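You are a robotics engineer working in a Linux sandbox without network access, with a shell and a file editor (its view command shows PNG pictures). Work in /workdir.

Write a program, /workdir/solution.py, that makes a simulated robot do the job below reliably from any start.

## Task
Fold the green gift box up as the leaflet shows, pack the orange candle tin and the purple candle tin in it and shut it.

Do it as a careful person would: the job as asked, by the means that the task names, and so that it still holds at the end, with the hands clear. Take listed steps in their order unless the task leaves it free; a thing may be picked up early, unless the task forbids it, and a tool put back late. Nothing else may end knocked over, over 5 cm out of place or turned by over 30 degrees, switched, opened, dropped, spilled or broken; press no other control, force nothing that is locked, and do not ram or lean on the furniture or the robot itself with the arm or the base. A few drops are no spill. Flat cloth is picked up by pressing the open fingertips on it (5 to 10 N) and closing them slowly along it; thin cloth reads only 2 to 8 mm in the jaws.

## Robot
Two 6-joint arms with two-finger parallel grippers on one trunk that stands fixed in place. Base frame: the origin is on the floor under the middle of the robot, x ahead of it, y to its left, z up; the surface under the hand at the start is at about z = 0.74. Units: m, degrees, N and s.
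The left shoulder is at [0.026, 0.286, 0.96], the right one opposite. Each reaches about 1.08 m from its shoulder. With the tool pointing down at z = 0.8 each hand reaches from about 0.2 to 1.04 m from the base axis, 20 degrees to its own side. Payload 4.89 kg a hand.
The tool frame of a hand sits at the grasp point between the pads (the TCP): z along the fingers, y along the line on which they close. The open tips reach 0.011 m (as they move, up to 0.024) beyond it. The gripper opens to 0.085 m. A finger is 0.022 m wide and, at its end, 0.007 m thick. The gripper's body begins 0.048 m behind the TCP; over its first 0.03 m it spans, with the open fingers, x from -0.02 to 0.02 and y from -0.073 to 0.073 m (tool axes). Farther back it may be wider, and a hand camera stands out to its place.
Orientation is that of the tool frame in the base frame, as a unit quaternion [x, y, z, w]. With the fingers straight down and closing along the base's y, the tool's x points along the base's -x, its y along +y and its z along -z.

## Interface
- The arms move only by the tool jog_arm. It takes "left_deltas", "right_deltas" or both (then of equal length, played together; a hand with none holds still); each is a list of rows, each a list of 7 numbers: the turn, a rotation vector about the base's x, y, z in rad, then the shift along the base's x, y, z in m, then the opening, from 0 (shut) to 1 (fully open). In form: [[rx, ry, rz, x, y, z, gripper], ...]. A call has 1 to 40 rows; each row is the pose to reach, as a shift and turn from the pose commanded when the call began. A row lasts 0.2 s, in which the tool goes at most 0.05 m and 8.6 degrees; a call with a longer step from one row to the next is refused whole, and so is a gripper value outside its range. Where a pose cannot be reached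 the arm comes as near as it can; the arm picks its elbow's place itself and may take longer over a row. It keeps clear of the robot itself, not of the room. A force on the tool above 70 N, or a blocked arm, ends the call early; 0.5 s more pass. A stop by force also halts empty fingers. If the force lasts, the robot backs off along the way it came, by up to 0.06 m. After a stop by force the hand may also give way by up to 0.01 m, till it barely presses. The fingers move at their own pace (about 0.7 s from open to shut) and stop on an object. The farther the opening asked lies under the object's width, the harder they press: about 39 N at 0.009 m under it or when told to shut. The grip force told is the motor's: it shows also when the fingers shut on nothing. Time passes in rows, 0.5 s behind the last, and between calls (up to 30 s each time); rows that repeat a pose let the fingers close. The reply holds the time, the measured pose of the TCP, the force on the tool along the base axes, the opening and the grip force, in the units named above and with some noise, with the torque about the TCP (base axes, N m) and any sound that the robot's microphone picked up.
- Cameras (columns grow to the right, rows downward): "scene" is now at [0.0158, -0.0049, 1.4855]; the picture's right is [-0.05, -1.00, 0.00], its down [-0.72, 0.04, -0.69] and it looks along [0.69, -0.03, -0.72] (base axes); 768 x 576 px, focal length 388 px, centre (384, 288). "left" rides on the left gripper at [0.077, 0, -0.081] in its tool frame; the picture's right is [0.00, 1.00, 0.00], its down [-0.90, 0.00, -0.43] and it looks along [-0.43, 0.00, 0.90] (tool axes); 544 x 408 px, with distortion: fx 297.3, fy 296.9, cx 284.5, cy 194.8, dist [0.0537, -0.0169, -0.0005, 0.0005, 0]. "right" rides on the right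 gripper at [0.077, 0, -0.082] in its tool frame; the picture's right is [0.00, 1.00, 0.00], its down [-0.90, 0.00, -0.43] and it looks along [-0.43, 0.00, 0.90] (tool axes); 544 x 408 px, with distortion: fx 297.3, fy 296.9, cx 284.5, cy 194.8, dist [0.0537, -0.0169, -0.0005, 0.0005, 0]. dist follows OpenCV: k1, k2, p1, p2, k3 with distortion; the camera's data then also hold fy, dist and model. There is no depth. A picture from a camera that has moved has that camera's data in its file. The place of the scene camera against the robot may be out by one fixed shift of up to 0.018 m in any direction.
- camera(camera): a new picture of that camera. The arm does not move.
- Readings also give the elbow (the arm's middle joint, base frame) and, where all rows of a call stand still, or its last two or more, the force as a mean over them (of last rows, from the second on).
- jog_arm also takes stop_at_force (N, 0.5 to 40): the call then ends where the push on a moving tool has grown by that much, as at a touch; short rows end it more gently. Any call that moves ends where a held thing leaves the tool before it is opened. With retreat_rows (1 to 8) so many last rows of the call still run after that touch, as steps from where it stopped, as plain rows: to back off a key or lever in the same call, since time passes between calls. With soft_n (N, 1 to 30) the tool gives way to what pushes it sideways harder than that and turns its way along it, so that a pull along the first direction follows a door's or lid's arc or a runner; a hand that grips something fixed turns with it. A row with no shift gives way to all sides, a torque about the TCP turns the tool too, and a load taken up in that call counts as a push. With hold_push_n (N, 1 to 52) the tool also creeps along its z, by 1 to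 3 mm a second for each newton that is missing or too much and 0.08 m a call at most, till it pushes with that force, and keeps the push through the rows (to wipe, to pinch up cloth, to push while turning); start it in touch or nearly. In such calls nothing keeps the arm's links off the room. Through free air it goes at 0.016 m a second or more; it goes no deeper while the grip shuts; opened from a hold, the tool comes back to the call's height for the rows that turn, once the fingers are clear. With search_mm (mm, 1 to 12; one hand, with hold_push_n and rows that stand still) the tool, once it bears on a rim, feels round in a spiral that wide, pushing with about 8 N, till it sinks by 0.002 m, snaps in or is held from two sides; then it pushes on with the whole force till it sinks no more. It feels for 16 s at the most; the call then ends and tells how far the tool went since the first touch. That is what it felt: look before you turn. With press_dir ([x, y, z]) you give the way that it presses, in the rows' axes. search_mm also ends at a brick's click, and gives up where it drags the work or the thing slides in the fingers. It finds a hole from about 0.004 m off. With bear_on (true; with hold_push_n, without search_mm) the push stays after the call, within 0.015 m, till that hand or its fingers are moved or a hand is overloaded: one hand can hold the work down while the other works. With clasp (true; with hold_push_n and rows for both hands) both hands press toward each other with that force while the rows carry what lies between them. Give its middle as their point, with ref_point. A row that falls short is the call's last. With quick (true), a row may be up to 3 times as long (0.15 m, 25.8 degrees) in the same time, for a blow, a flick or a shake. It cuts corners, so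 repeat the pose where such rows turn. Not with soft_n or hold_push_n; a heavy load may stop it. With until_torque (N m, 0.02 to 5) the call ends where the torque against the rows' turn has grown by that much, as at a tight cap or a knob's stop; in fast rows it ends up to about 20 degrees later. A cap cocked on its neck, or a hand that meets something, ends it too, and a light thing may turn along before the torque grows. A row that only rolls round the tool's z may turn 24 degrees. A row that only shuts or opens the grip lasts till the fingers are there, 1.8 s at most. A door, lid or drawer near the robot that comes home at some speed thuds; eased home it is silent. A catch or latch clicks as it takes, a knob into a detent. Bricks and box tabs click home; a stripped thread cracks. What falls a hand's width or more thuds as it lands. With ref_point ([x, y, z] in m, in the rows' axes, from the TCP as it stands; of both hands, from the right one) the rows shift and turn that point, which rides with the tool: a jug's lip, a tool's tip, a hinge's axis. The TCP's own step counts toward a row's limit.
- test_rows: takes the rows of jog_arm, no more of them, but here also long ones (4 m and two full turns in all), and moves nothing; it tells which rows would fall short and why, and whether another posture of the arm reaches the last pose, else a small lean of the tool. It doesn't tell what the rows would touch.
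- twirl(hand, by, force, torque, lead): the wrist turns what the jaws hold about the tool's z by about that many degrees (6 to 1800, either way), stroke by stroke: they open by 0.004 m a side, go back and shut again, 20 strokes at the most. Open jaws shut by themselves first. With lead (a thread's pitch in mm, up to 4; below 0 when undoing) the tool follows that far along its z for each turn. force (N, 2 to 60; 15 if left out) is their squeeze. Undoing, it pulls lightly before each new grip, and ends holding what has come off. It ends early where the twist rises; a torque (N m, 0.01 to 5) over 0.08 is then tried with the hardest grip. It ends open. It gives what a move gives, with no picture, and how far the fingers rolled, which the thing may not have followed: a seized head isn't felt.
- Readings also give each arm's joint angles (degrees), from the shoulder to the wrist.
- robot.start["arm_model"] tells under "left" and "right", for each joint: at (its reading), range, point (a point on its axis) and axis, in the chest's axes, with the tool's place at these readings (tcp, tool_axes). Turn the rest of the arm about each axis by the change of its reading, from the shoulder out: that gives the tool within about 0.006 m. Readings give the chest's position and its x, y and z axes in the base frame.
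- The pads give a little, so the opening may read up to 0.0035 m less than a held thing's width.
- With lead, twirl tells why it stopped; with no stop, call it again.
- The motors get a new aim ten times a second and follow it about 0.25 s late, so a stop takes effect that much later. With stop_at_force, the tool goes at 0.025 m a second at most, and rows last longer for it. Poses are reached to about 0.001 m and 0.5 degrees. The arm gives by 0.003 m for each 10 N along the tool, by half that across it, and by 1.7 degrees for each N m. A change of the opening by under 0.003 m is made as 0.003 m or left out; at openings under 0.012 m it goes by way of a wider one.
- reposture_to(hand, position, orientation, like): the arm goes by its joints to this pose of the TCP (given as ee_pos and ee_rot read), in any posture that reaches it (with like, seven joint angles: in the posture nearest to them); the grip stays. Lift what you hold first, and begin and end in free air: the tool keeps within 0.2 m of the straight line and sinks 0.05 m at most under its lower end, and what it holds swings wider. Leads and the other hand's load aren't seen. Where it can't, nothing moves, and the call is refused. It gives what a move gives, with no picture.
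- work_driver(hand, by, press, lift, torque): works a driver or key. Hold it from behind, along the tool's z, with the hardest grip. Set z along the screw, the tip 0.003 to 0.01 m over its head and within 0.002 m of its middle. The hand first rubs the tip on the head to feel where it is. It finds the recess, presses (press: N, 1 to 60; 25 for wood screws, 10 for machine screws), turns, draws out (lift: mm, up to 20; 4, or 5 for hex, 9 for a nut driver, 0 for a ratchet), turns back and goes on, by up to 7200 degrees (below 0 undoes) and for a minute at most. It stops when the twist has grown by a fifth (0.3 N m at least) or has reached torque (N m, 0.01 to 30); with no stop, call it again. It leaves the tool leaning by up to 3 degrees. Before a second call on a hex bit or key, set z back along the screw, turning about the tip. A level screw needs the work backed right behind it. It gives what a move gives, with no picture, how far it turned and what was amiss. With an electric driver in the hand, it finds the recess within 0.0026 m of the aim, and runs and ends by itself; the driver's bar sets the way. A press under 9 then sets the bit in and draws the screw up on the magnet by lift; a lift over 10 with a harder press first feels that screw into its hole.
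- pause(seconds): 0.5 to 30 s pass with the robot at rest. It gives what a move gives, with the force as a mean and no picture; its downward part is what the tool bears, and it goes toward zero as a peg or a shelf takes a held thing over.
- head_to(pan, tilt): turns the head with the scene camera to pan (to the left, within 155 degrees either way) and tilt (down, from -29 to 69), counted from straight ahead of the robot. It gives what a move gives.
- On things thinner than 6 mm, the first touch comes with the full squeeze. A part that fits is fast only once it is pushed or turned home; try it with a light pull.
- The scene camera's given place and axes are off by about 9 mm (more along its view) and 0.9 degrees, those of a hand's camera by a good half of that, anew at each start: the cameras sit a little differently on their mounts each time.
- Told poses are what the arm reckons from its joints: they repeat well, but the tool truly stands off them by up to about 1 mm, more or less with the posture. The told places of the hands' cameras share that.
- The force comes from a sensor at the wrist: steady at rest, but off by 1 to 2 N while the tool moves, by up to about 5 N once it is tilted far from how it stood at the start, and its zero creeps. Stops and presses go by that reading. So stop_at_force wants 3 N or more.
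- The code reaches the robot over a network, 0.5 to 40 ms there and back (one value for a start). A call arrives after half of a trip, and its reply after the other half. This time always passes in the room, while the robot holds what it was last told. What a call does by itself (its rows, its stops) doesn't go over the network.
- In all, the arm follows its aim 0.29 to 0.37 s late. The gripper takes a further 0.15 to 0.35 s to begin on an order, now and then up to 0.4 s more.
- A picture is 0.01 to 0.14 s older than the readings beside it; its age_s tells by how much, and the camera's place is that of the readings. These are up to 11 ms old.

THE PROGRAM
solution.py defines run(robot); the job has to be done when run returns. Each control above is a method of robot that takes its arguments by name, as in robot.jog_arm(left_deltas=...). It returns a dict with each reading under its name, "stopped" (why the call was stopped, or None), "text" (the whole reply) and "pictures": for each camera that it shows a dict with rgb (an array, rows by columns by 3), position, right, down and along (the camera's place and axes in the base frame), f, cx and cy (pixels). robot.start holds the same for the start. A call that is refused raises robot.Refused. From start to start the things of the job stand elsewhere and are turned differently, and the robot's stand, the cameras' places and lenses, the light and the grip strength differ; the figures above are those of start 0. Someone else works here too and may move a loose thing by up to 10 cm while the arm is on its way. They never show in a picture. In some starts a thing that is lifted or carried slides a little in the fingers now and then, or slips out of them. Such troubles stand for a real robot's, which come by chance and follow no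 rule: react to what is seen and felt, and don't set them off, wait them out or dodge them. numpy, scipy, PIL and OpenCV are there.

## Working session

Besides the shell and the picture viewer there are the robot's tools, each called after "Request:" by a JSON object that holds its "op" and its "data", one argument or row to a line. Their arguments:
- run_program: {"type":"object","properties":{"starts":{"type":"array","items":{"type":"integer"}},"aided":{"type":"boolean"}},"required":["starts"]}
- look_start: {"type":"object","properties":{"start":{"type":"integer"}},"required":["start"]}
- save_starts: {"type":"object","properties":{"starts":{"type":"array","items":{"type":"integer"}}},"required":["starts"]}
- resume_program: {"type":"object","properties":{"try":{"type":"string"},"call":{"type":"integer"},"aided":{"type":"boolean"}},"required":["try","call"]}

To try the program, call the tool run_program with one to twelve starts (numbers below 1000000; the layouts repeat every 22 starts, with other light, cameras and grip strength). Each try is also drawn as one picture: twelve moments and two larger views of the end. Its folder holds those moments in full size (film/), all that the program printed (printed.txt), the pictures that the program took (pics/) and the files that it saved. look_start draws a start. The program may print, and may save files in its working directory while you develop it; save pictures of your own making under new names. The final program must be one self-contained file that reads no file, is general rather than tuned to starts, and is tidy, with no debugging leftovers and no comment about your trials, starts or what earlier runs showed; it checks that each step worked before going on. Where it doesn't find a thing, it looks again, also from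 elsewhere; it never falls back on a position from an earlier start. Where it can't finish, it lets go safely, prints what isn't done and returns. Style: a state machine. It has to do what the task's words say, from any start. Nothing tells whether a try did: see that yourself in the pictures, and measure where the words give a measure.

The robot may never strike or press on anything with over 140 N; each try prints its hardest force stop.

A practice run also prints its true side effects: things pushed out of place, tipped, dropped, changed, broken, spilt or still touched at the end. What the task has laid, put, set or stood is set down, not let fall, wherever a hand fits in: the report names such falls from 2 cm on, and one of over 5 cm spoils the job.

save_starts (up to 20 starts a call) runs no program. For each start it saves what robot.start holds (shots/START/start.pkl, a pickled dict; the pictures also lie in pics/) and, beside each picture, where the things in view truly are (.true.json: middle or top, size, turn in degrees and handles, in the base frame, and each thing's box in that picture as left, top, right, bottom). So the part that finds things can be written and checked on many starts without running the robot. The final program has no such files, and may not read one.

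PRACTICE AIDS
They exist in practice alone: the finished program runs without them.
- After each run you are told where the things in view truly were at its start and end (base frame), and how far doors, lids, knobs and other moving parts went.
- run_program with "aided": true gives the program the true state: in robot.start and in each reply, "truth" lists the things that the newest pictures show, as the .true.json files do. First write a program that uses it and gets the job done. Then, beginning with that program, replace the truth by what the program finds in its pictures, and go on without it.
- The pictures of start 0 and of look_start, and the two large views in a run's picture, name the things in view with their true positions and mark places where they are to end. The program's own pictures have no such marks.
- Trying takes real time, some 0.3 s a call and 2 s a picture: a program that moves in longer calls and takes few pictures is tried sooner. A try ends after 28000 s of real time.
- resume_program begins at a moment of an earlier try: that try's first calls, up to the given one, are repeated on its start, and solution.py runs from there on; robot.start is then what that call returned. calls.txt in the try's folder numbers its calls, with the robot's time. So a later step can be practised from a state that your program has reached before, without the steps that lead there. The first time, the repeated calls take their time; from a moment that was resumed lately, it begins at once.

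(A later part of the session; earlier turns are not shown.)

```bash
cd /workdir; cat src/c_see.py
```

```text
# ------------------------------------------------------------------ pictures

TABLE = 740.0
CAMERAS = ('scene',) + HANDS
TIN_RADIUS, TIN_HEIGHT = 27.5, 22.0
TIN_HUES = {'orange': 24.0, 'purple': 282.0}


def sample(image, pixels):
    pixels = np.asarray(pixels, np.float32)
    return cv2.remap(image, pixels[..., 0], pixels[..., 1], cv2.INTER_LINEAR, borderMode=cv2.BORDER_REPLICATE)


def square(n):
    return np.ones((n, n), np.uint8)


def small_motion(d):
    """Pose from a shift and a rotation vector in degrees."""
    T = shift(d[:3])
    T[:3, :3] = Rotation.from_rotvec(d[3:], degrees=True).as_matrix()
    return T


class View:
    """A picture, the place of its camera, and the parts of the robot that may hide things in it."""

    def __init__(self, camera, picture, blockers, mounts):
        self.camera, self.blockers, self.mounts = camera, blockers, mounts
        self.told = shift(1000 * np.array(picture['position']))
        self.told[:3, :3] = np.column_stack([picture[k] for k in ('right', 'down', 'along')])
        self.focal = vec(picture['f'], picture.get('fy', picture['f']))
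        self.centre = vec(picture['cx'], picture['cy'])
        self.lens = np.array(picture.get('dist', np.zeros(5)), float)
        rgb = cv2.GaussianBlur(np.asarray(picture['rgb'], np.float32), (0, 0), 0.6)
        pale = rgb[(rgb.min(2) > 90) & (rgb.min(2) > 0.72 * rgb.max(2)) & (rgb.max(2) < 250)]
        white = np.median(pale, axis=0) if len(pale) > 2000 else np.ones(3, np.float32)
        self.rgb = rgb * (white.mean() / white)
        self.size = vec(rgb.shape[1], rgb.shape[0])

    @property
    def pose(self):
        return self.told @ small_motion(self.mounts[self.camera])

    @cached_property
    def green(self):
        """Above 0 on the card and below 0 off it; 0 lies midway through a blurred edge."""
        r, g, b = cv2.split(self.rgb)
        excess = g - (r + b) / 2
        sure = (np.minimum(g - r, g - b) > 0.15 * (g + 15)).astype(np.uint8)
        level = cv2.dilate(excess * sure, square(5))
        soft = np.where(level > 0, np.clip(2 * excess / (level + 1e-3) - 1, -1, 1), -1).astype(np.float32)
        return np.maximum(soft, cv2.erode(sure, square(3)) * np.float32(2) - 1)

    def pixels(self, local):
        x, y = np.moveaxis(np.clip(local[..., :2] / np.maximum(local[..., 2:], 5), -3, 3), -1, 0)
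        k1, k2, p1, p2, k3 = self.lens
        r = np.minimum(x * x + y * y, 1.6)
        gain = 1 + r * (k1 + r * (k2 + r * k3))
        return self.centre + self.focal * np.stack([x * gain + 2 * p1 * x * y + p2 * (r + 2 * x * x),
                                                    y * gain + p1 * (r + 2 * y * y) + 2 * p2 * x * y], -1)

    def project(self, points):
        return self.pixels(apply(inv(self.pose), points))

    def on_plane(self, pixels, z):
        """Where the rays through pixels meet the level z."""
        K = np.array([[self.focal[0], 0, self.centre[0]], [0, self.focal[1], self.centre[1]], [0, 0, 1]])
        flat = cv2.undistortPoints(np.array(pixels, float).reshape(-1, 1, 2), K, self.lens)[:, 0]
        T = self.pose
        rays = np.column_stack([flat, np.ones(len(flat))]) @ T[:3, :3].T
        return T[:3, 3] + rays * ((z - T[2, 3]) / np.minimum(rays[:, 2], -0.05))[:, None]

    def shows(self, points):
        """Which points lie in the picture and are not behind the robot."""
        T = self.pose
        local = apply(inv(T), points)
        px = self.pixels(local)
        seen = (local[:, 2] > 60) & (px > 4).all(1) & (px < self.size - 5).all(1)
        rays, centres = points[seen] - T[:3, 3], self.blockers[:, :3] - T[:3, 3]
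        length = np.linalg.norm(rays, axis=1)[:, None]
        along = np.minimum(rays / length @ centres.T, length)
        off = (centres ** 2).sum(1) - 2 * along * (rays / length @ centres.T) + along ** 2
        seen[seen] = ~((along > 0) & (off < (self.blockers[:, 3] * 1.15 + 3) ** 2)).any(1)
        return seen

    def top_view(self, image, xs, ys, z=TABLE):
        """The picture as a map of the level z, with rows along xs and columns along ys."""
        grid = np.stack(np.broadcast_arrays(xs[:, None], ys, z), -1)
        return sample(image, self.project(grid))


def find_edge(view):
    """Frame on the table's near edge, with x pointing into the table."""
    xs, ys = np.arange(380, 820.0), np.arange(-450, 350.0, 5)
    top = view.top_view(view.rgb[..., 0], xs, ys)
    bright = cv2.erode((top > 0.74 * np.percentile(top, 90)).astype(np.uint8), np.ones((12, 1), np.uint8), anchor=(0, 0))
    first = xs[bright.argmax(0)]
    lines = [(x, slope) for slope in np.arange(-0.2, 0.2, 0.005) for x in np.arange(450, 750.0, 2)]
    on_line = max((np.abs(first - x - slope * ys) < 3 for x, slope in lines), key=np.sum)
    if on_line.sum() < 30:
        return None
    slope, x = np.polyfit(ys[on_line], first[on_line], 1)
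    return shift((x, 0, TABLE)) @ turn(Z, -np.degrees(np.arctan(slope)))


class TableMap:
    """How far each place on the table lies from anything but the table, the box and the tins."""

    CELL = 5
    XS, YS = np.arange(300, 1300.0, CELL), np.arange(-800, 800.0, CELL)

    def __init__(self, view, edge, box, tins):
        top = view.top_view(view.rgb, self.XS, self.YS)
        grid = np.stack(np.broadcast_arrays(self.XS[:, None], self.YS, TABLE), -1)
        free = (top.min(2) > 0.5 * np.percentile(top.min(2), 90)) & (top.min(2) > 0.75 * top.max(2))
        free |= apply(inv(edge), grid)[..., 0] < 15
        free |= view.top_view(cv2.dilate(silhouette(box, view), square(7)), self.XS, self.YS) > 0
        for tin in tins:
            behind = tin + 12 * unit(tin - view.pose[:2, 3])
            free |= np.linalg.norm(grid[..., :2] - behind, axis=2) < TIN_RADIUS + 25
        self.distances = self.CELL * cv2.distanceTransform(free.astype(np.uint8), cv2.DIST_L2, 5)

    def room(self, points):
        points = np.atleast_2d(points)
        return sample(self.distances, (points[None, :, 1::-1] - (self.YS[0], self.XS[0])) / self.CELL)[0]


def tin_mask(view, colour):
    hue, saturation, value = cv2.split(cv2.cvtColor(view.rgb / np.float32(255), cv2.COLOR_RGB2HSV))
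    least, spread = (0.56, 11) if colour == 'orange' else (0.3, 25)
    mask = (np.abs(wrap(hue - TIN_HUES[colour])) < spread) & (saturation > least) & (value > 0.1)
    return cv2.morphologyEx(cv2.morphologyEx(mask.astype(np.uint8), cv2.MORPH_CLOSE, square(3)), cv2.MORPH_OPEN, square(3))


def find_tin(view, colour, floor=TABLE):
    """Middle of a standing tin, from the far half of its top rim, and the share of that half which shows."""
    eye, best = view.pose[:3, 3], (None, 0.0)
    for outline in cv2.findContours(tin_mask(view, colour), cv2.RETR_EXTERNAL, cv2.CHAIN_APPROX_NONE)[0]:
        rim = view.on_plane(outline[:, 0], floor + TIN_HEIGHT)[:, :2]
        if not 0.4 < cv2.contourArea(rim.astype(np.float32)) / (np.pi * TIN_RADIUS ** 2) < 2.2:
            continue
        away = unit(rim.mean(0) - eye[:2])
        middle = rim.mean(0) + away * (((rim - rim.mean(0)) @ away).max() - TIN_RADIUS)
        pixel = np.linalg.norm(vec(*middle, floor) - eye) / view.focal[0]
        for _ in range(10):
            radii = np.linalg.norm(rim - middle, axis=1)
            normals, miss = (rim - middle) / radii[:, None], radii + 1.4 * pixel - TIN_RADIUS
            pull = normals.T * (normals @ away > 0) / (1 + (miss / pixel) ** 2)
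            middle = middle + np.linalg.solve(pull @ normals + 0.1 * np.eye(2), pull @ miss)
        on_rim = normals[(normals @ away > 0) & (np.abs(miss) < 0.8 + 1.2 * pixel)]
        share = len(set(wrap(azimuth(on_rim.T) - azimuth(away)) // 18)) / 10
        if share > best[1] and 450 < middle[0] < 1200 and -600 < middle[1] < 750:
            best = (middle, share)
    return best


# ------------------------------------------------------------------ fitting the box to pictures

HINGES = [name for name, p in PANELS.items() if p.parent]


def hangs_on(name, hinge):
    return name == hinge or PANELS[name].parent is not None and hangs_on(PANELS[name].parent, hinge)


@lru_cache(None)
def outline_points(name):
    """Points along a panel's outline and their outward normals, without the tabs and the thumb notch."""
    corners, points, normals = PANELS[name].corners, [], []
    for a, b in zip(corners, np.roll(corners, -1, 0)):
        n = int(np.linalg.norm(b - a) / 6)
        for p in (a + (b - a) * (k + 0.5) / n for k in range(n)):
            if not (abs(p[0]) > 225 and 13 < abs(p[1]) < 43 or abs(p[0]) < 14 and p[1] < -120):
                points.append(p)
                normals.append(cross(unit(b - a), Z))
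    return np.array(points), np.array(normals)


def first_hit(box, eye, points):
    """How far along the way from the eye to each point the ray first meets card (1 = at the point)."""
    nearest = np.full(len(points), np.inf)
    for name, T in box.frames.items():
        e, q = apply(inv(T), eye), apply(inv(T), points)
        a = PANELS[name].outline
        inward = (np.roll(a, -1, 0) - a)[:, ::-1] * (-1, 1)
        for face in (-HALF, HALF):
            t = (face - e[2]) / (q[:, 2] - e[2] + 1e-9)
            xy = e[:2] + t[:, None] * (q[:, :2] - e[:2])
            hit = (t > 0) & (xy @ inward.T >= (a * inward).sum(1)).all(1)
            nearest[hit] = np.minimum(nearest[hit], t[hit])
    return nearest


def contour(box, view):
    """Points where the picture should pass from a green face to something else: panel, place, outward normal."""
    eye, parts = view.pose[:3, 3], []
    for i, (name, T) in enumerate(box.frames.items()):
        points, normals = outline_points(name)
        face = T[:3, 2] * np.sign((eye - T[:3, 3]) @ T[:3, 2])
        parts.append(np.column_stack([np.full(len(points), i), apply(T, points) + HALF * face,
                                      normals @ T[:3, :3].T, np.tile(face, (len(points), 1))]))
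    data = np.vstack(parts)
    data = data[view.shows(data[:, 1:4])]
    panel, points, normals, faces = data[:, 0].astype(int), data[:, 1:4], data[:, 4:7], data[:, 7:]
    distance = np.linalg.norm(eye - points, axis=1)[:, None]
    back, pixel = (eye - points) / distance, distance / view.focal[0]
    across = np.cross(np.cross(faces, normals), back)
    across *= np.sign((across * normals).sum(1))[:, None] / (np.linalg.norm(across, axis=1)[:, None] + 1e-9)
    visible = (first_hit(box, eye, points - 1.5 * pixel * across) > 1 - 14 / distance[:, 0]) & ((faces * back).sum(1) > 0.15)
    alone = np.isinf(first_hit(box, eye, points + 2 * pixel * across)) & np.isinf(first_hit(box, eye, points + 5 * pixel * across))
    cut = ((CARD * (normals * back).sum(1) > 1.3 * pixel[:, 0])
           & (first_hit(box, eye, points + 3.5 * normals) > 1 + 3 / distance[:, 0]))
    keep = visible & (alone | cut)
    return panel[keep], points[keep], (across * pixel)[keep]


def edge_offsets(view, points, across, span):
    """Pixels and image normals of contour points, and how far out the nearest end of the green lies."""
    px = view.project(points)
    normals = view.project(points + across) - px
    normals /= np.linalg.norm(normals, axis=1)[:, None]
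    ts = np.arange(-span, span + 0.1, 0.5)
    profile = sample(view.green, px[:, None] + ts[:, None] * normals[:, None])
    a, b = profile[:, :-1], profile[:, 1:]
    crossings = np.where((a > 0) & (b <= 0), ts[:-1] + 0.5 * a / np.maximum(a - b, 1e-6), np.inf)
    return px, normals, crossings[np.arange(len(px)), np.abs(crossings).argmin(1)]


def fit_box(box, views, spread, pose_spread, mount_spread=None, spans=(16, 10, 6, 4, 3, 3)):
    """Refines a box, and perhaps the cameras' mounts, by its contours; the spreads weigh the first guess.

    Returns the box, the share of its contour that was found, and the uncertainty of each crease.
    """
    cameras = list(mount_spread or ())
    prior = np.concatenate([pose_spread, [spread[h] for h in HINGES]] + [mount_spread[c] for c in cameras])
    mounts, guess = views[0].mounts, box
    x = np.concatenate([np.zeros(6 + len(HINGES))] + [mounts[c] for c in cameras])
    carries = np.array([[hangs_on(name, h) for h in HINGES] for name in PANELS])
    found, normal = 0.0, np.diag(prior ** -2.0)
    for span in spans:
        rows, misses = [np.zeros((0, len(x)))], [np.zeros(0)]
        for view in views:
            panel, points, across = contour(box, view)
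            if len(points) < 3:
                continue
            px, normals, offsets = edge_offsets(view, points, across, span)
            pull = np.column_stack([((view.project(points + 0.1 * e) - px) * normals).sum(1) / 0.1 for e in np.eye(3)])
            J = np.zeros((len(points), len(x)))
            J[:, :3], J[:, 3:6] = pull, np.radians(np.cross(points - box.pose[:3, 3], pull))
            for k, h in enumerate(HINGES):
                T, p = box.frames[h], PANELS[h]
                J[:, 6 + k] = carries[panel, k] * np.radians(np.cross(points - apply(T, p.hinge), pull) @ T[:3, :3] @ p.axis)
            if view.camera in cameras:
                k, T = 6 + len(HINGES) + 6 * cameras.index(view.camera), view.pose
                J[:, k:k + 6] = -np.hstack([pull @ T[:3, :3], np.radians(np.cross(points - T[:3, 3], pull)) @ T[:3, :3]])
            rows.append(J)
            misses.append(offsets)
        J, miss = np.vstack(rows), np.concatenate(misses)
        found = np.sum(np.abs(miss) < 1.5) / max(len(miss), 30)
        J, miss = J[np.isfinite(miss)], miss[np.isfinite(miss)]
        step = np.zeros(len(x))
        for scale in (span / 2, span / 3, span / 4):
            weights = 1 / (1 + ((miss - J @ step) / scale) ** 2) ** 2 / (scale + 0.75) ** 2
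            normal = J.T @ (J * weights[:, None]) + np.diag(prior ** -2.0)
            step = np.linalg.solve(normal, J.T @ (weights * miss) - x / prior ** 2)
        x += step
        pose = small_motion(x[:6])
        pose[:3, :3], pose[:3, 3] = pose[:3, :3] @ guess.pose[:3, :3], pose[:3, 3] + guess.pose[:3, 3]
        box = Box(pose, {h: guess.angles[h] + x[6 + k] for k, h in enumerate(HINGES)})
        for k, c in enumerate(cameras):
            mounts[c] = x[6 + len(HINGES) + 6 * k:][:6].copy()
    return box, found, dict(zip(HINGES, np.sqrt(np.diag(np.linalg.inv(normal)))[6:]))


@lru_cache(None)
def face_points(name):
    """A grid of points on a panel, away from its outline."""
    p = PANELS[name]
    grid = np.array([(u, v) for u in np.arange(p.low[0] + 8, p.high[0], 12) for v in np.arange(p.low[1] + 8, p.high[1], 12)])
    inside = [cv2.pointPolygonTest(p.outline.astype(np.float32), tuple(q), True) > 3 for q in grid]
    return np.column_stack([grid[inside], np.zeros(sum(inside))])


def silhouette(box, view):
    mask = np.zeros(view.rgb.shape[:2], np.uint8)
    for name, T in box.frames.items():
        cv2.fillPoly(mask, [np.round(8 * view.project(apply(T, PANELS[name].corners))).astype(np.int32)], 1, shift=3)
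    return mask


def card_points(box):
    return np.vstack([apply(T, face_points(name)) for name, T in box.frames.items()])


def find_blank(view):
    """First guess at the pose of the flat blank: the largest green patch on the table, at its best turn."""
    xs, ys, cell = np.arange(400, 1250.0, 4), np.arange(-700, 700.0, 4), 4
    green = (view.top_view(view.green, xs, ys) > 0).astype(np.uint8)
    count, labels, stats, middles = cv2.connectedComponentsWithStats(cv2.morphologyEx(green, cv2.MORPH_CLOSE, square(3)))
    points = card_points(Box(np.eye(4)))
    k = 1 + np.argmax(stats[1:, cv2.CC_STAT_AREA]) if count > 1 else 0
    if k == 0 or stats[k, cv2.CC_STAT_AREA] * cell ** 2 < 50000:
        return None
    middle, patch = vec(xs[0], ys[0], 0) + cell * vec(*middles[k][::-1], 0), (labels == k).astype(np.float32)
    poses = [shift(middle + (dx, dy, TABLE + HALF)) @ turn(Z, yaw) @ shift(-points.mean(0))
             for yaw in range(0, 360, 4) for dx in (-12, 0, 12) for dy in (-12, 0, 12)]
    return Box(max(poses, key=lambda T: sample(patch, (apply(T, points)[None, :, 1::-1] - (ys[0], xs[0])) / cell).sum()))


class Eyes:
    """Takes pictures, and keeps what has been learnt about how the cameras sit on their mounts."""

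    def __init__(self, arms):
        self.arms = arms
        self.mounts = {camera: np.zeros(6) for camera in CAMERAS}

    def view(self, camera):
        picture = self.arms.picture(camera)
        balls = np.vstack([body_balls(h, self.arms.pose(h), min(OPEN, self.arms.width(h))) for h in HANDS])
        apart = np.linalg.norm(balls[:, :3] - 1000 * np.array(picture['position']), axis=1) > 1.15 * balls[:, 3] + 25
        return View(camera, picture, balls[apart], self.mounts)

    def calibrate(self, box, views):
        """Fits the mounts of all cameras to views of the flat blank; returns it and the share of outline found."""
        spreads = {camera: np.repeat((15, 1.0) if camera == 'scene' else (5, 0.5), 3) for camera in CAMERAS}
        box, found, _ = fit_box(box, views, dict.fromkeys(HINGES, 0.1), vec(30, 30, 0.1, 0.03, 0.03, 10), spreads,
                                (24, 16, 10, 6, 4, 3, 3, 3))
        return box, found
```

```bash
cd /workdir; cat src/e_job.py
```

```text
# ------------------------------------------------------------------ handling card and tins

HAND_OF = {1: 'right', -1: 'left'}
TIN_WIDTH = 2 * TIN_RADIUS


def wall_grip(u, lean=0.0, depth=40.0):
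    """Pinch on the front wall at u, with the hand leaning toward +u by `lean`."""
    return tip_pose((u, -54 - depth, 0), -vec(sin(lean), -cos(lean), 0), X)


def back_grip(s, u, v, lean):
    """Pinch from the lid's end of the blank, with the hand leaning toward side s."""
    return tip_pose((s * u, v, 0), -vec(s * sin(lean), cos(lean), 0), X)


def ear_grip(wall, s, lean, along=27.0, up=32.0):
    return back_grip(s, 85 + along, 54 + up, lean) if wall == 'back' else wall_grip(s * (85 + along), s * lean, up)


def tin_grip(lean, yaw):
    """Grip on a tin that stands at the origin; at yaw 0 the hand leans toward -y, with its camera that way."""
    tilt = turn(Z, yaw) @ turn(X, lean)
    return tip_pose((0, 0, 10), -tilt[:3, 2], -tilt[:3, 1], TIN_WIDTH)


def tin_balls(tins, lift=0.0):
    return np.array([(x + 17 * cos(a), y + 17 * sin(a), TABLE + lift + 11, 12)
                     for x, y in tins for a in range(0, 360, 45)]).reshape(-1, 4)


def jaws(a, b, side):
    """(pose, opening) that puts the ends of the two pads at a and b; the camera is toward `side`."""
    width = np.linalg.norm(a - b)
    z = cross(side, a - b)
    return tip_pose((a + b) / 2, z * -np.sign(z[2]), side, width), width


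def both_ways(G):
    return [G, flipped(G)]


def rest_angle(folded):
    """Where a crease that was held for a while springs back to."""
    return 0.64 * folded - 5


def steps(a, b, by=7.0):
    return np.linspace(a, b, int(np.ceil(abs(b - a) / by)) + 1)[1:]


def held(box, name, G):
    """(tool pose, box) with the grip G on a panel."""
    return box.frames[name] @ G, box


def carried(box, pose, n=6):
    return [box.changed(blend(box.pose, pose, k / n)) for k in range(n + 1)]


def yaw_of(pose):
    return azimuth(pose[:3, 0])


class Bench:
    """The two hands at the table: looking, and the ways of holding the card and the tins."""

    def __init__(self, robot):
        self.arms = Arms(robot)
        self.room = Room(self.arms)
        self.eyes = Eyes(self.arms)
        self.table = None
        self.grips = {}
        self.tins = {}

    @property
    def box(self):
        return self.room.box

    def angle(self, hinge):
        return self.box.angles[hinge]

    def place(self, inside, y, yaw):
        """Pose of the box with its middle so far inside the table's edge."""
        edge = self.room.edge
        return shift((*apply(edge, (inside, y, 0))[:2], TABLE + HALF)) @ turn(Z, yaw_of(edge) + yaw)

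    def stands_at(self, pose):
        """Whether the box is near enough to a pose; the way across the table's edge matters most."""
        off = (self.box.pose[:3, 3] - pose[:3, 3]) @ self.room.edge[:3, :3]
        return abs(off[0]) < 15 and abs(off[1]) < 30 and abs(wrap(yaw_of(self.box.pose) - yaw_of(pose))) < 7

    def look(self, *doubts):
        """Finds the box and the loose tins anew; `doubts` are creases that may lie far from where they should."""
        views = [self.eyes.view(camera) for camera in CAMERAS]
        self.room.box = locate(self.box, views, doubts)
        for colour in self.tins:
            self.spot_tin(colour, views)
        return views

    def spot_tin(self, colour, views):
        place, share = max((find_tin(view, colour) for view in views), key=lambda seen: seen[1])
        if share > 0.7:
            self.set_tin(colour, place)
        return share > 0.7

    def set_tin(self, colour, place):
        self.tins[colour] = place
        self.avoid_tins()

    def avoid_tins(self, but=None):
        self.room.things = tin_balls([place for colour, place in self.tins.items() if colour != but])

    def retire(self, hand):
        if hand in self.grips:
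            self.unpinch(hand)
        self.room.travel(hand, self.room.rest_pose(hand), OPEN)

    def stand_back(self, *doubts):
        for hand in sorted(HANDS, key=lambda h: h in self.grips):
            self.retire(hand)
        return self.look(*doubts)

    def approach(self, hand, aim, width):
        """Takes a hand to the pose aim(box), and follows the box if it has been moved meanwhile."""
        for _ in range(3):
            T = aim(self.box)
            self.room.travel(hand, T, width)
            if not self.grips:
                self.look()
            if np.linalg.norm(aim(self.box)[:3, 3] - T[:3, 3]) < 8:
                return
        raise Trouble('the box does not stay where it is')

    def pinch(self, hand, name, G, opening=45, run_up=55, **ahead):
        """Pinches a panel; `ahead` gives creases as the closing fingers are to lift them."""
        def target(box):
            return box.changed(**ahead).frames[name] @ G
        self.approach(hand, lambda box: backed(target(box), run_up), opening)
        T = target(self.box)
        self.arms.move(hand, [(backed(T, run_up), opening), (T, opening)], step=15)
        self.grips[hand] = (name, G)
        self.arms.grip(hand, 0)
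        self.note('pinch', hand)
        if not 1.2 < self.arms.width(hand) < 6:
            raise Trouble(f'the {hand} hand missed the card')
        self.arms.loads[hand] = 1.0
        self.room.box = self.box.changed(**ahead)

    def unpinch(self, hand, opening=38, back=58):
        self.arms.loads.pop(hand, None)
        del self.grips[hand]
        self.arms.grip(hand, opening)
        self.arms.move(hand, [(backed(self.arms.aim[hand][0], back), opening)], step=20)

    def guide(self, hand, boxes, lift=0.0, **pace):
        """Takes a pinched panel through its places in a run of box states."""
        name, G = self.grips[hand]
        self.arms.move(hand, [(raised(b.frames[name] @ G, lift), 0) for b in boxes], **pace)
        self.room.box = boxes[-1]

    def carry(self, hand, pose, front):
        box = self.box.changed(front=front)
        self.guide(hand, [self.box, box, box.changed(pose)], lift=2, step=18, turn_step=6)
        self.note('carried', hand)

    def crease(self, hand, hinge, most, lift=0.0):
        """Bends a crease past its place, lets the card set, and eases it back to just above its rest."""
        box = self.box
        self.guide(hand, [box.changed(**{hinge: a}) for a in steps(box.angles[hinge], most)], lift)
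        self.arms.pause(12)
        self.note('crease', hand)
        self.guide(hand, [box.changed(**{hinge: a}) for a in steps(most, rest_angle(most) + 4)], lift)

    def hold_front(self, s, pose):
        """The hand of side s takes the front wall. The left hand, whose wrist allows it, first brings the box to a pose."""
        hand = HAND_OF[s]
        if hand == 'right' and not self.stands_at(pose):
            self.hold_front(-1, pose)
            self.stand_back()
        if hand not in self.grips:
            way = carried(self.box, pose)
            G = best_of([G for lean in (30, 15) for G in both_ways(wall_grip(s * 40, s * lean, 36))], lambda G: s * G[0, 0] * 5 + min(
                5, self.room.score(hand, [held(b, 'front', G) for b in way], skip=('front',))), -10, 'holding the front wall')
            self.pinch(hand, 'front', G)
        if not self.stands_at(pose):
            self.carry(hand, pose, 88)
        self.guide(hand, [self.box], lift=-1)

    def hold_lid(self, s):
        """The hand of side s takes the lid by its corner."""
        hand, box = HAND_OF[s], self.box
        G = best_of(both_ways(back_grip(s, 52, 192, 45)), lambda G: s * G[0, 0] + self.room.score(
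            hand, [held(box.changed(back=a), 'lid', G) for a in (box.angles['back'], 92)],
            skip=('lid', 'tuck', 'wing' + SIDE[s])), what='holding the lid')
        self.pinch(hand, 'lid', G, 60, 70)

    def hold_tuck(self, s):
        hand = HAND_OF[s]
        G = best_of(both_ways(back_grip(s, 42, 256, 40)), lambda G: s * G[0, 0] + self.room.score(
            hand, [held(self.box, 'tuck', G)], skip=('tuck',)), what='holding the tuck')
        self.pinch(hand, 'tuck', G, 60, 60)

    def fold_flap(self, hand, name, grips, most):
        """Creases an ear, a wing or the tuck as far as there is room for."""
        box, other = self.box, self.room.balls(OTHER[hand])

        def score(option):
            G, far = option
            way = [held(box.changed(**{name: a}), name, G) for a in (*np.linspace(box.angles[name], far - 12, 4), far)]
            return min(self.room.score(hand, way, skip=(name,), other=other), 3) + (far - most) / 5
        G, far = best_of([(G, most - less) for grip in grips for G in both_ways(grip) for less in range(0, 25, 6)],
                         score, -5, 'folding the ' + name)
        self.pinch(hand, name, G)
        self.crease(hand, name, far)
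        self.unpinch(hand)

    def steady(self, s):
        """The hand of side s bears down on the outer edge of its side wall."""
        hand = HAND_OF[s]
        G = tip_pose((s * 94, -20, 66.5), -vec(s * sin(20), 0, cos(20)), s * X, 40)
        self.approach(hand, lambda box: raised(box.pose @ G, 25), 40)
        self.arms.move(hand, [(raised(self.box.pose @ G, up), 40) for up in (20, 2)], step=10)
        self.arms.play({hand: [self.arms.aim[hand]] * 6}, hold_push_n=20, bear_on=True, press_dir=[0, 0, -1])
        self.note('steady', hand)

    def lift_off(self, hand, by=30):
        T, width = self.arms.aim[hand]
        self.arms.move(hand, [(raised(T, by), width)], step=15)

    def grip_margin(self, hand, colour, place, G):
        """Room for a hand that comes down on a tin at a place."""
        self.avoid_tins(but=colour)
        T = shift((*place, TABLE)) @ G
        tips = apply(T, [(0, -50, 10), (0, 50, 10)])
        margin = min(self.room.score(hand, [(raised(T, up), self.box) for up in (0, 60)], OPEN), self.table.room(tips).min() + 3)
        self.avoid_tins()
        return margin

    def take_tin(self, hand, colour, G):
        """Comes over a tin, finds it with the hand's camera, and grips it."""
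        arms = self.arms
        for _ in range(3):
            expected = self.tins[colour]
            self.room.travel(hand, shift((*expected, TABLE + 60)) @ G, OPEN)
            if not (self.spot_tin(colour, [self.eyes.view(hand)]) or self.spot_tin(colour, [self.eyes.view(c) for c in CAMERAS])):
                raise Trouble(f'the {colour} tin is not where it was')
            if np.linalg.norm(self.tins[colour] - expected) < 8:
                break
        T = shift((*self.tins[colour], TABLE)) @ G
        self.avoid_tins(but=colour)
        arms.move(hand, [(raised(T, 50), OPEN), (raised(T, 15), OPEN)], step=20)
        if arms.move(hand, [(T, OPEN)], step=5, stop_at_force=12):
            raise Trouble(f'the {hand} hand met something by the {colour} tin')
        arms.grip(hand, TIN_WIDTH - 6)
        self.note('tin', hand)
        if abs(arms.width(hand) - TIN_WIDTH) > 3.5:
            raise Trouble(f'the {hand} hand missed the {colour} tin')
        arms.loads[hand] = TIN_WIDTH - 4.5

    def set_down(self, hand, T, opening):
        """Lowers the held tin till it stands, and opens the hand."""
        arms, width = self.arms, self.arms.aim[hand][1]
        arms.move(hand, [(raised(T, 12), width)], step=20)
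        arms.move(hand, [(raised(T, -3), width)], step=3, stop_at_force=4)
        self.note('set', hand)
        del arms.loads[hand]
        arms.grip(hand, opening)
```

```bash
cd /workdir; cat src/f_main.py
```

```text
# ------------------------------------------------------------------ the job

class State(Enum):
    SURVEY = 'finding the blank and the tins'
    PLACE = "sliding the blank to the table's edge"
    FRONT = 'folding the front wall'
    BACK = 'folding the back wall'
    EARS = 'folding the ears in'
    SIDES = 'rolling the side walls over the ears'
    PACK = 'packing the tins'
    WINGS = "folding the lid's wings"
    TUCK = 'folding the tuck flap'
    SHUT = 'shutting the lid'
    DONE = 'nothing'


LEAST = {'front': 70, 'back': 62, 'ear': 56, 'wing': 72, 'tuck': 40}
ROLL_PLANE = -14.0
PRESS_SPOTS = np.array([(-190, 12, 0), (190, 12, 0), (-122, 15, 0), (122, 15, 0), (0, -88, 0), (0, 200, 0)], float)


def side_wall(s):
    return [name + SIDE[s] for name in ('outer', 'top', 'inner')]


class Job(Bench):
    """The state machine. Each state does what is left of its step, checks it, and names the next state."""

    def __init__(self, robot):
        super().__init__(robot)
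        self.refused = robot.Refused
        self.locked = set()
        self.packed = []

    def run(self, state=State.SURVEY):
        handlers = {State.SURVEY: self.survey, State.PLACE: self.place_blank, State.FRONT: self.fold_front,
                    State.BACK: self.fold_back, State.EARS: self.fold_ears, State.SIDES: self.fold_sides,
                    State.PACK: self.pack, State.WINGS: self.fold_wings, State.TUCK: self.fold_tuck,
                    State.SHUT: self.shut}
        tries = Counter()
        while state is not State.DONE:
            tries[state] += 1
            if tries[state] > 3:
                raise Trouble('too many tries')
            self.note(state.name)
            state = handlers[state]()

    # Where the box stands for the front wall, for the back wall, and for all that follows.

    @property
    def front_pose(self):
        return self.place(56, -50, -100)

    @property
    def back_pose(self):
        return self.place(97, -85, 28)

    @property
    def work_pose(self):
        return self.place(np.clip(665 - self.room.edge[0, 3], 75, 120), 0, -90)

    def survey(self):
        arms, eyes, room = self.arms, self.eyes, self.room
        arms.turn_head(0, 46)
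        for hand in HANDS:
            room.travel(hand, frame((430, 480 * OUTWARD[hand], TABLE + 320), -Z, -X), OPEN)
        scene = eyes.view('scene')
        room.box = find_blank(scene)
        if room.box is None:
            raise Trouble('the blank is not in view')
        middle, views = card_points(room.box).mean(0), []
        for hand in HANDS:
            eye = vec(min(middle[0] - 60, 680), middle[1] + 60 * OUTWARD[hand], TABLE + 400)
            for roll in (-135, -45, 45, 120):
                poses = [watch_pose(eye + back * vec(-1, OUTWARD[hand], -0.3), middle, roll * OUTWARD[hand]) for back in range(0, 200, 20)]
                for T in [T for T in poses if room.clearance(hand, T, OPEN) > 15][:1]:
                    room.travel(hand, T, OPEN)
                    views.append(eyes.view(hand))
            self.retire(hand)
            views.append(eyes.view(hand))
        room.box, found = eyes.calibrate(find_blank(views[0]) or room.box, views + [scene])
        self.note_survey(views + [scene], found)
        if found < 0.8:
            raise Trouble('the pictures of the blank do not agree')
        room.edge = find_edge(scene)
        if room.edge is None:
            raise Trouble("the table's edge is not in view")
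        for colour in TIN_HUES:
            if not self.spot_tin(colour, [scene]):
                raise Trouble(f'the {colour} tin is not in view')
        self.table = TableMap(scene, room.edge, room.box, self.tins.values())
        return State.PLACE

    def place_blank(self):
        """Clears the tins out of the blank's way and slides it till its front wall overhangs the table."""
        for _ in range(5):
            if self.stands_at(self.front_pose):
                self.clear_tins([])
                return State.FRONT
            way, grips = self.plan_stroke(self.front_pose)
            self.clear_tins(way)
            self.slide(way, grips)
        raise Trouble('the blank does not follow the hands')

    def plan_stroke(self, goal):
        """The blank's way to a pose, or as much of it as two hands can do at once, and where they press on it."""
        start, edge, room = self.box.pose, self.room.edge, self.room
        turning = wrap(yaw_of(goal) - yaw_of(start))
        outline = np.vstack([outline_points(name)[0][::3] for name in PANELS])

        def press(hand, spot, way):
            inside = min(apply(inv(edge) @ B, spot)[0] for B in way)
            out = OUTWARD[hand] * way[2][1, :3]
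            grips = [tip_pose(spot + HALF * Z, -Z, turn(Z, a)[:3, :3] @ out) for a in (0, -60, 60)]
            scores = [room.score(hand, [(raised(B @ G, 20), None) for B in way], 0) for G in grips]
            return min(max(scores), inside - 20), grips[int(np.argmax(np.minimum(scores, 20)))]
        options = []
        for part, bulge in [(p, b) for p in (1, 0.7, 0.5, 0.3) for b in (0, -50, 50, 100)]:
            way = [shift(start[:3, 3] + t * (goal[:3, 3] - start[:3, 3]) + 4 * t * (1 - t) * bulge * edge[:3, 0])
                   @ turn(Z, yaw_of(start) + t * turning) for t in np.linspace(0, part, 9)]
            free = [self.table.room(apply(B, outline)).min() for B in way]
            presses = [[(spot, *press(hand, spot, way[::2])) for spot in PRESS_SPOTS] for hand in HANDS]
            for (a, left_margin, L), (b, right_margin, R) in product(*presses):
                span, margin = np.linalg.norm(a - b), min(12, left_margin, right_margin, min(free) - min(25, free[0]) + 12)
                if span > 220 and margin > -15:
                    apart = min(gap(body_balls('left', B @ L, 0), body_balls('right', B @ R, 0)) for B in way[::4])
                    options.append((2 * min(margin, apart - 40) + 25 * part + span / 100 - abs(bulge) / 40, way, {'left': L, 'right': R}))
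            if any(score > 25 + 25 * part for score, _, _ in options):
                break
        return best_of(options, lambda o: o[0], 0, 'sliding the blank')[1:]

    def slide(self, way, grips):
        """Both hands press their shut fingertips on the blank and draw it along."""
        arms = self.arms

        def both(poses, sunk, **pace):
            arms.play({h: tool_path(arms.aim[h], [(raised(B @ grips[h], -sunk[h]), 0) for B in poses], **pace) for h in HANDS})
        for hand in HANDS:
            self.room.travel(hand, raised(way[0] @ grips[hand], 60), 0)
        self.look()
        if self.stands_at(way[0]):
            both([self.box.pose], dict.fromkeys(HANDS, -8), step=25)
            both([self.box.pose] * 3, dict.fromkeys(HANDS, 3), step=3)
            sunk = {h: 3 + np.clip((12 - arms.force(h)[2]) / 3, -3, 4) for h in HANDS}
            self.note('touch', *HANDS)
            length = max(np.linalg.norm((way[-1] @ G - way[0] @ G)[:3, 3]) for G in grips.values())
            fine = [blend(A, B, t) for A, B in zip(way, way[1:]) for t in steps(0, 1, 60 / (length + 1))]
            both([self.box.pose] + fine + way[-1:], sunk)
            self.room.box = self.box.changed(way[-1])
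            self.note('slid', *HANDS)
            both(way[-1:], dict.fromkeys(HANDS, -40), step=15)
        self.stand_back()

    def clear_tins(self, way):
        """Parks each tin that stands where the blank or a hand will pass, or too far off to be packed."""
        flat = Box(self.front_pose)
        boxes = [flat.changed(B) for B in way] + carried(flat, self.back_pose) + carried(flat.changed(self.back_pose), self.work_pose)
        swept = np.vstack([card_points(b)[::2] for b in boxes] + [apply(self.work_pose, [(u, 0, 0) for u in range(-320, 321, 20)])])
        for colour in sorted(self.tins, key=lambda c: abs(self.tins[c][1])):
            place = self.tins[colour]
            if cdist([place], swept[:, :2]).min() < TIN_RADIUS + 25 or self.packing_grip(colour, place, 4)[0] < 5:
                self.park(colour, swept)

    def packing_grip(self, colour, place, lean):
        """Margin, hand and grip for taking a tin with the lean that it is packed with."""
        hand = 'left' if place[1] > 0 else 'right'
        options = [(min(self.grip_margin(hand, colour, place, tin_grip(lean, yaw_of(self.work_pose) + more)), 12) - abs(more) / 30, more)
                   for more in (0, -30, 30, -60, 60)]
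        margin, more = max(options)
        return margin, hand, tin_grip(lean, yaw_of(self.work_pose) + more)

    def park(self, colour, swept):
        """Moves a tin to the nearest free place from which it can be packed."""
        arms, start = self.arms, self.tins[colour]
        others = [place for c, place in self.tins.items() if c != colour]
        spots = np.array([apply(self.room.edge, (x, y, 0))[:2] for x in range(70, 340, 15) for y in range(-480, 481, 15)])
        free = np.minimum(self.table.room(spots) - 60, cdist(spots, swept[:, :2]).min(1) - TIN_RADIUS - 40)
        if others:
            free = np.minimum(free, cdist(spots, others).min(1) - 120)
        cost = np.linalg.norm(spots - start, axis=1) - 30 * np.minimum(free, 0)
        goal = next((p for p in spots[np.argsort(cost)[:120]] if self.packing_grip(colour, p, 4)[0] > 8), None)
        if goal is None:
            raise Trouble(f'no free place for the {colour} tin')
        options = [(hand, G, lean) for hand in HANDS for lean in (10, 25, 40) for yaw in range(-150, -29, 30)
                   for G in both_ways(tin_grip(lean, yaw))]
        hand, G, _ = best_of(options, lambda o: min(12, *(self.grip_margin(o[0], colour, p, o[1]) for p in (start, goal))) - o[2] / 15,
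                             -3, f'moving the {colour} tin')
        self.take_tin(hand, colour, G)
        on_way = tin_balls(np.linspace(self.tins[colour], goal, 12), 15)
        lift = 15 if self.box.clearance(on_way) > 6 and (not others or gap(on_way, tin_balls(others)) > 25) else 100
        T, width = arms.aim[hand]
        down = shift((*goal, TABLE)) @ G
        arms.move(hand, [(raised(T, lift), width), (raised(down, lift), width)], step=20)
        self.set_down(hand, down, OPEN)
        self.lift_off(hand, 60)
        self.set_tin(colour, goal)
        self.retire(hand)

    def fold_front(self):
        """The left hand takes the overhanging front wall and creases it against the table."""
        if self.angle('front') < 35 and not self.stands_at(self.front_pose):
            return State.PLACE
        hand, begin, pose = 'left', max(13, self.angle('front')), self.place(68, -20, -54)
        way = [self.box.changed(front=begin)] + carried(self.box.changed(front=72), pose, 3)
        way += [way[-1].changed(front=a) for a in (100, 125, 148)] + carried(way[-1].changed(front=88), self.back_pose, 4)
        G = best_of(both_ways(wall_grip(-30, 0, 42)), lambda G: self.room.score(hand, [(held(b, 'front', G)[0], None) for b in way]),
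                    what='folding the front wall')
        self.pinch(hand, 'front', G, 50, 38, front=begin)
        self.carry(hand, pose, 72)
        self.crease(hand, 'front', 148, lift=2)
        return State.BACK

    def fold_back(self):
        """With the box turned so that its left back ear overhangs, the left hand creases the back wall by that ear."""
        hand, name = 'left', 'backearL'
        if not self.stands_at(self.back_pose):
            self.hold_front(-1, self.back_pose)
            self.stand_back('front')
        if self.angle('front') < LEAST['front']:
            return State.FRONT
        box, begin = self.box, max(12, self.angle('back'))
        G = best_of(both_ways(ear_grip('back', -1, 47, 21, 30)), lambda G: self.room.score(
            hand, [(held(box.changed(back=a), name, G)[0], None) for a in (begin, 60, 100, 135)]), -5, 'folding the back wall')
        self.pinch(hand, name, G, 50, 52, back=begin)
        self.crease(hand, 'back', 135, lift=1)
        self.stand_back('back')
        return State.EARS if self.angle('back') > LEAST['back'] else State.BACK

    def fold_ears(self):
        """On each side in turn one hand creases the ears, while the other holds the front wall."""
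        for s in (1, -1):
            ears = {wall: wall + 'ear' + SIDE[s] for wall in ('back', 'front')}
            todo = [wall for wall, name in ears.items() if self.angle(name) < LEAST['ear']]
            if todo:
                self.hold_front(-s, self.work_pose)
                for wall in todo:
                    self.look()
                    leans, most = ((30, 35, 42), 124) if wall == 'back' else ((15, 25), 140)
                    self.fold_flap(HAND_OF[s], ears[wall], [ear_grip(wall, s, lean) for lean in leans], most)
                self.stand_back(*ears.values())
                if min(self.angle(name) for name in ears.values()) < LEAST['ear']:
                    return State.EARS
        return State.SIDES

    def fold_sides(self):
        """One hand holds the back wall upright by the lid while the other rolls a side wall over the ears."""
        for s in (1, -1):
            if s not in self.locked:
                self.hold_lid(-s)
                self.guide(HAND_OF[-s], [self.box.changed(back=92, lid=0)], step=10, turn_step=4)
                self.look()
                outer, top, inner = (self.angle(name) for name in side_wall(s))
                clicks = self.arms.clicks
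                if outer < 80 or top + inner < 160:
                    self.raise_side(s, outer, rolled=top + inner > 30)
                    self.roll_side(s)
                else:
                    T, width = self.astride(s, (97, 27), (67, 27))
                    self.room.travel(HAND_OF[s], raised(T, 70), width)
                    self.arms.move(HAND_OF[s], [(T, width)], step=10)
                self.lock_side(s)
                self.stand_back(*side_wall(s))
                if self.arms.clicks == clicks or self.angle('outer' + SIDE[s]) < 80:
                    return State.SIDES
                self.locked.add(s)
        return State.PACK

    def beside(self, s, point, direction):
        """Pose of the shut fingertips at a point (out, up) of the plane in which side wall s is rolled."""
        return self.box.pose @ tip_pose((s * point[0], ROLL_PLANE, point[1]), (s * direction[0], 0, direction[1]), -Y)

    def astride(self, s, outer, inner):
        """(pose, opening) with the ends of the two pads at these points of that plane."""
        T, width = jaws(*(vec(s * p[0], ROLL_PLANE, p[1]) for p in (outer, inner)), -Y)
        return self.box.pose @ T, width

    def raise_side(self, s, outer, rolled):
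        """Noses a side wall up. The other hand tips the box to let the fingers under a wall that lies flat."""
        arms, hand, holder, B = self.arms, HAND_OF[s], HAND_OF[-s], self.box.pose
        upright = arms.aim[holder][0]

        def nose(r, a, elevation=30):
            p = vec(88.3, 0) + r * vec(cos(a), sin(a)) + HALF * vec(sin(a), -cos(a)) + 7 * vec(sin(elevation), -cos(elevation))
            return self.beside(s, p, -vec(cos(elevation), sin(elevation))), 0
        if rolled:
            way = [nose(50, a) for a in np.linspace(max(22, outer - 12), 90, 6)]
        else:
            arms.move(holder, [(B @ turn(Y, -s * 10, (-s * 88.3, 0, 0)) @ inv(B) @ upright, 0)], step=10, turn_step=4)
            way = [nose(118, 8, 40), nose(118, 17, 40), nose(115, 30, 36), nose(105, 50), nose(80, 70), nose(60, 85), nose(50, 90)]
        self.room.travel(hand, shift(45 * s * B[:3, 0]) @ way[0][0], 0)
        arms.move(hand, way[:2], step=12)
        arms.move(holder, [(raised(upright, -1.5), 0)], step=10, turn_step=4)
        arms.move(hand, way[2:], step=10)
        self.note('up', hand)

    def roll_side(self, s):
        """One finger stays behind the outer wall while the other goes over it and rolls the inner wall down."""
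        def on_inner(fold, d):
            top = min(90, 0.72 * fold)
            return (vec(88.3, 67) + 6.8 * vec(-sin(top), cos(top)) + d * vec(-sin(fold), cos(fold))
                    + HALF * vec(cos(fold), sin(fold)))
        way = [((90, 45), vec(90, 45) + w * vec(-sin(30), cos(30))) for w in (20, 45, 71)]
        way += [((90, z), on_inner(fold, 45)) for fold, z in ((67, 45), (90, 45), (112, 42))]
        way += [((90, on_inner(fold, 43)[1]), on_inner(fold, 43)) for fold in (135, 150)]
        self.arms.move(HAND_OF[s], [self.astride(s, *pads) for pads in way for _ in range(3)], step=8, turn_step=6)
        self.note('150', HAND_OF[s])

    def lock_side(self, s):
        """Squeezes the double wall shut and presses on its top, so that the tabs click into the base."""
        arms, hand = self.arms, HAND_OF[s]
        arms.move(hand, [self.astride(s, (90, z), (90 - w, z)) for w, z in ((24, 28), (19, 28), (14, 27), (10, 27)) for _ in range(4)])
        arms.grip(hand, 3)
        self.note('squeezed', hand)
        T = arms.aim[hand][0]
        arms.move(hand, [(raised(T, -4), 3)], step=1)
        self.note('sunk', hand)
        self.room.box = self.box.changed(**dict.fromkeys(side_wall(s) + ['frontear' + SIDE[s], 'backear' + SIDE[s]], 90))
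        arms.grip(hand, 24)
        over = self.beside(s, (84.5, 80), (0, -1))
        arms.move(hand, [(raised(over, 8), 24)], step=20)
        arms.grip(hand, 0)
        arms.move(hand, [(raised(over, -26), 0)], step=3, stop_at_force=22)
        self.note('pressed', hand)
        arms.move(hand, [(raised(over, 20), 0)])

    def pack(self):
        """The first tin is set down in the middle and pushed aside, which leaves room for the second."""
        for colour in sorted(self.tins, key=lambda c: -self.tins[c][1]):
            first = not self.packed
            margin, hand, G = self.packing_grip(colour, self.tins[colour], 15 if first else 4)
            if margin < 0:
                self.park(colour, card_points(self.box))
                return State.PACK
            s = -OUTWARD[hand] if first else -self.packed[0]
            inside = shift((s * 13, 9, HALF)) @ tin_grip(15, 0) if first else shift((s * 16, -8, HALF)) @ tin_grip(4, 27 * s)
            self.take_tin(hand, colour, G)
            self.lift_off(hand, 110)
            self.approach(hand, lambda box: raised(box.pose @ inside, 110), self.arms.aim[hand][1])
            self.set_down(hand, self.box.pose @ inside, 60)
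            self.lift_off(hand, 85)
            del self.tins[colour]
            self.packed.append(s)
            if first:
                self.push_aside(hand, s)
            self.stand_back()
        return State.WINGS

    def push_aside(self, hand, s):
        arms, tilt = self.arms, tin_grip(15, 0)
        self.retire(hand)
        self.steady(-s)
        push = [self.box.pose @ tip_pose((s * u, 9, z), tilt[:3, 2], tilt[:3, 0])
                for u, z in ((-28, 90), (-28, 9), (6, 9), (-3, 12), (-3, 90))]
        self.room.travel(hand, push[0], 0)
        arms.move(hand, [(T, 0) for T in push[1:]], step=10)
        self.lift_off(OTHER[hand])

    def fold_wings(self):
        for s in (-1, 1):
            name = 'wing' + SIDE[s]
            if self.angle(name) < LEAST['wing']:
                self.hold_tuck(-s)
                self.fold_flap(HAND_OF[s], name, [back_grip(s, 113, 182, lean) for lean in (50, 55)], 142)
                self.stand_back(name)
                if self.angle(name) < LEAST['wing']:
                    return State.WINGS
        return State.TUCK

    def fold_tuck(self):
        if self.angle('tuck') < LEAST['tuck']:
            self.steady(-1)
            self.fold_flap('right', 'tuck', [back_grip(1, 15, 252, lean) for lean in (0, 15)], 110)
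            self.lift_off('left')
            self.stand_back('tuck')
        return State.SHUT if self.angle('tuck') > LEAST['tuck'] else State.TUCK

    def shut(self):
        """Takes the lid's front edge between the fingers, squeezes the tuck in and lowers it into the box."""
        arms, hand = self.arms, 'right'
        self.steady(-1)
        box = self.box
        B, tuck, upright = box.pose, box.angles['tuck'], 90 - box.angles['back']

        def points(lid, tuck, back=33):
            F = box.changed(np.eye(4), lid=lid + upright, tuck=tuck).frames
            return apply(F['lid'], (0, 225.5 - back, -HALF)), apply(F['tuck'], (0, 225.5 + 33, -HALF))

        def pushing(lid, tilt, width=84, back=33):
            a = points(lid, tuck, back)[0]
            return B @ jaws(a, a - width * vec(0, cos(tilt), sin(tilt)), X)[0], width

        def squeezing(lid, tuck):
            T, width = jaws(*points(lid, tuck), X)
            return B @ T, width
        start = pushing(box.angles['lid'] - upright - 8, -10, 84, 15)
        self.room.travel(hand, raised(start[0], 60), 84)
        arms.move(hand, [start], step=20)
        self.note('behind', hand)
        arms.move(hand, [pushing(lid, tilt, 84, back) for lid, tilt, back in (
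            (0, -10, 15), (12, -12, 15), (24, -15, 15), (35, -20, 16), (46, -24, 20), (46, -24, 33))], step=10)
        self.note('pushed', hand)
        for lid, t in ((46, tuck), (46, 70), (46, 85), (46, 97), (47, 108), (50, 118), (56, 120), (64, 116)):
            arms.move(hand, [squeezing(lid, t)] * 3, step=8, turn_step=5)
            self.note(f'{lid},{t}', hand)
        arms.move(hand, [pushing(66, 20, 50), pushing(68, 5, 55)], step=4, turn_step=3)
        self.note('open', hand)
        arms.move(hand, [pushing(lid, t, 55) for lid, t in ((78, -10), (86, -18))], step=6, turn_step=4)
        self.note('down', hand)
        arms.move(hand, [pushing(99, -18, 55)], step=3, stop_at_force=8)
        self.note('home', hand)
        arms.pause(15)
        self.note('held', hand)
        self.room.box = box.changed(lid=90 + upright, tuck=90, wingL=90, wingR=90)
        arms.move(hand, [(raised(arms.aim[hand][0], 30), 55)], step=3)
        self.lift_off('left')
        self.stand_back('lid')
        return State.DONE
```

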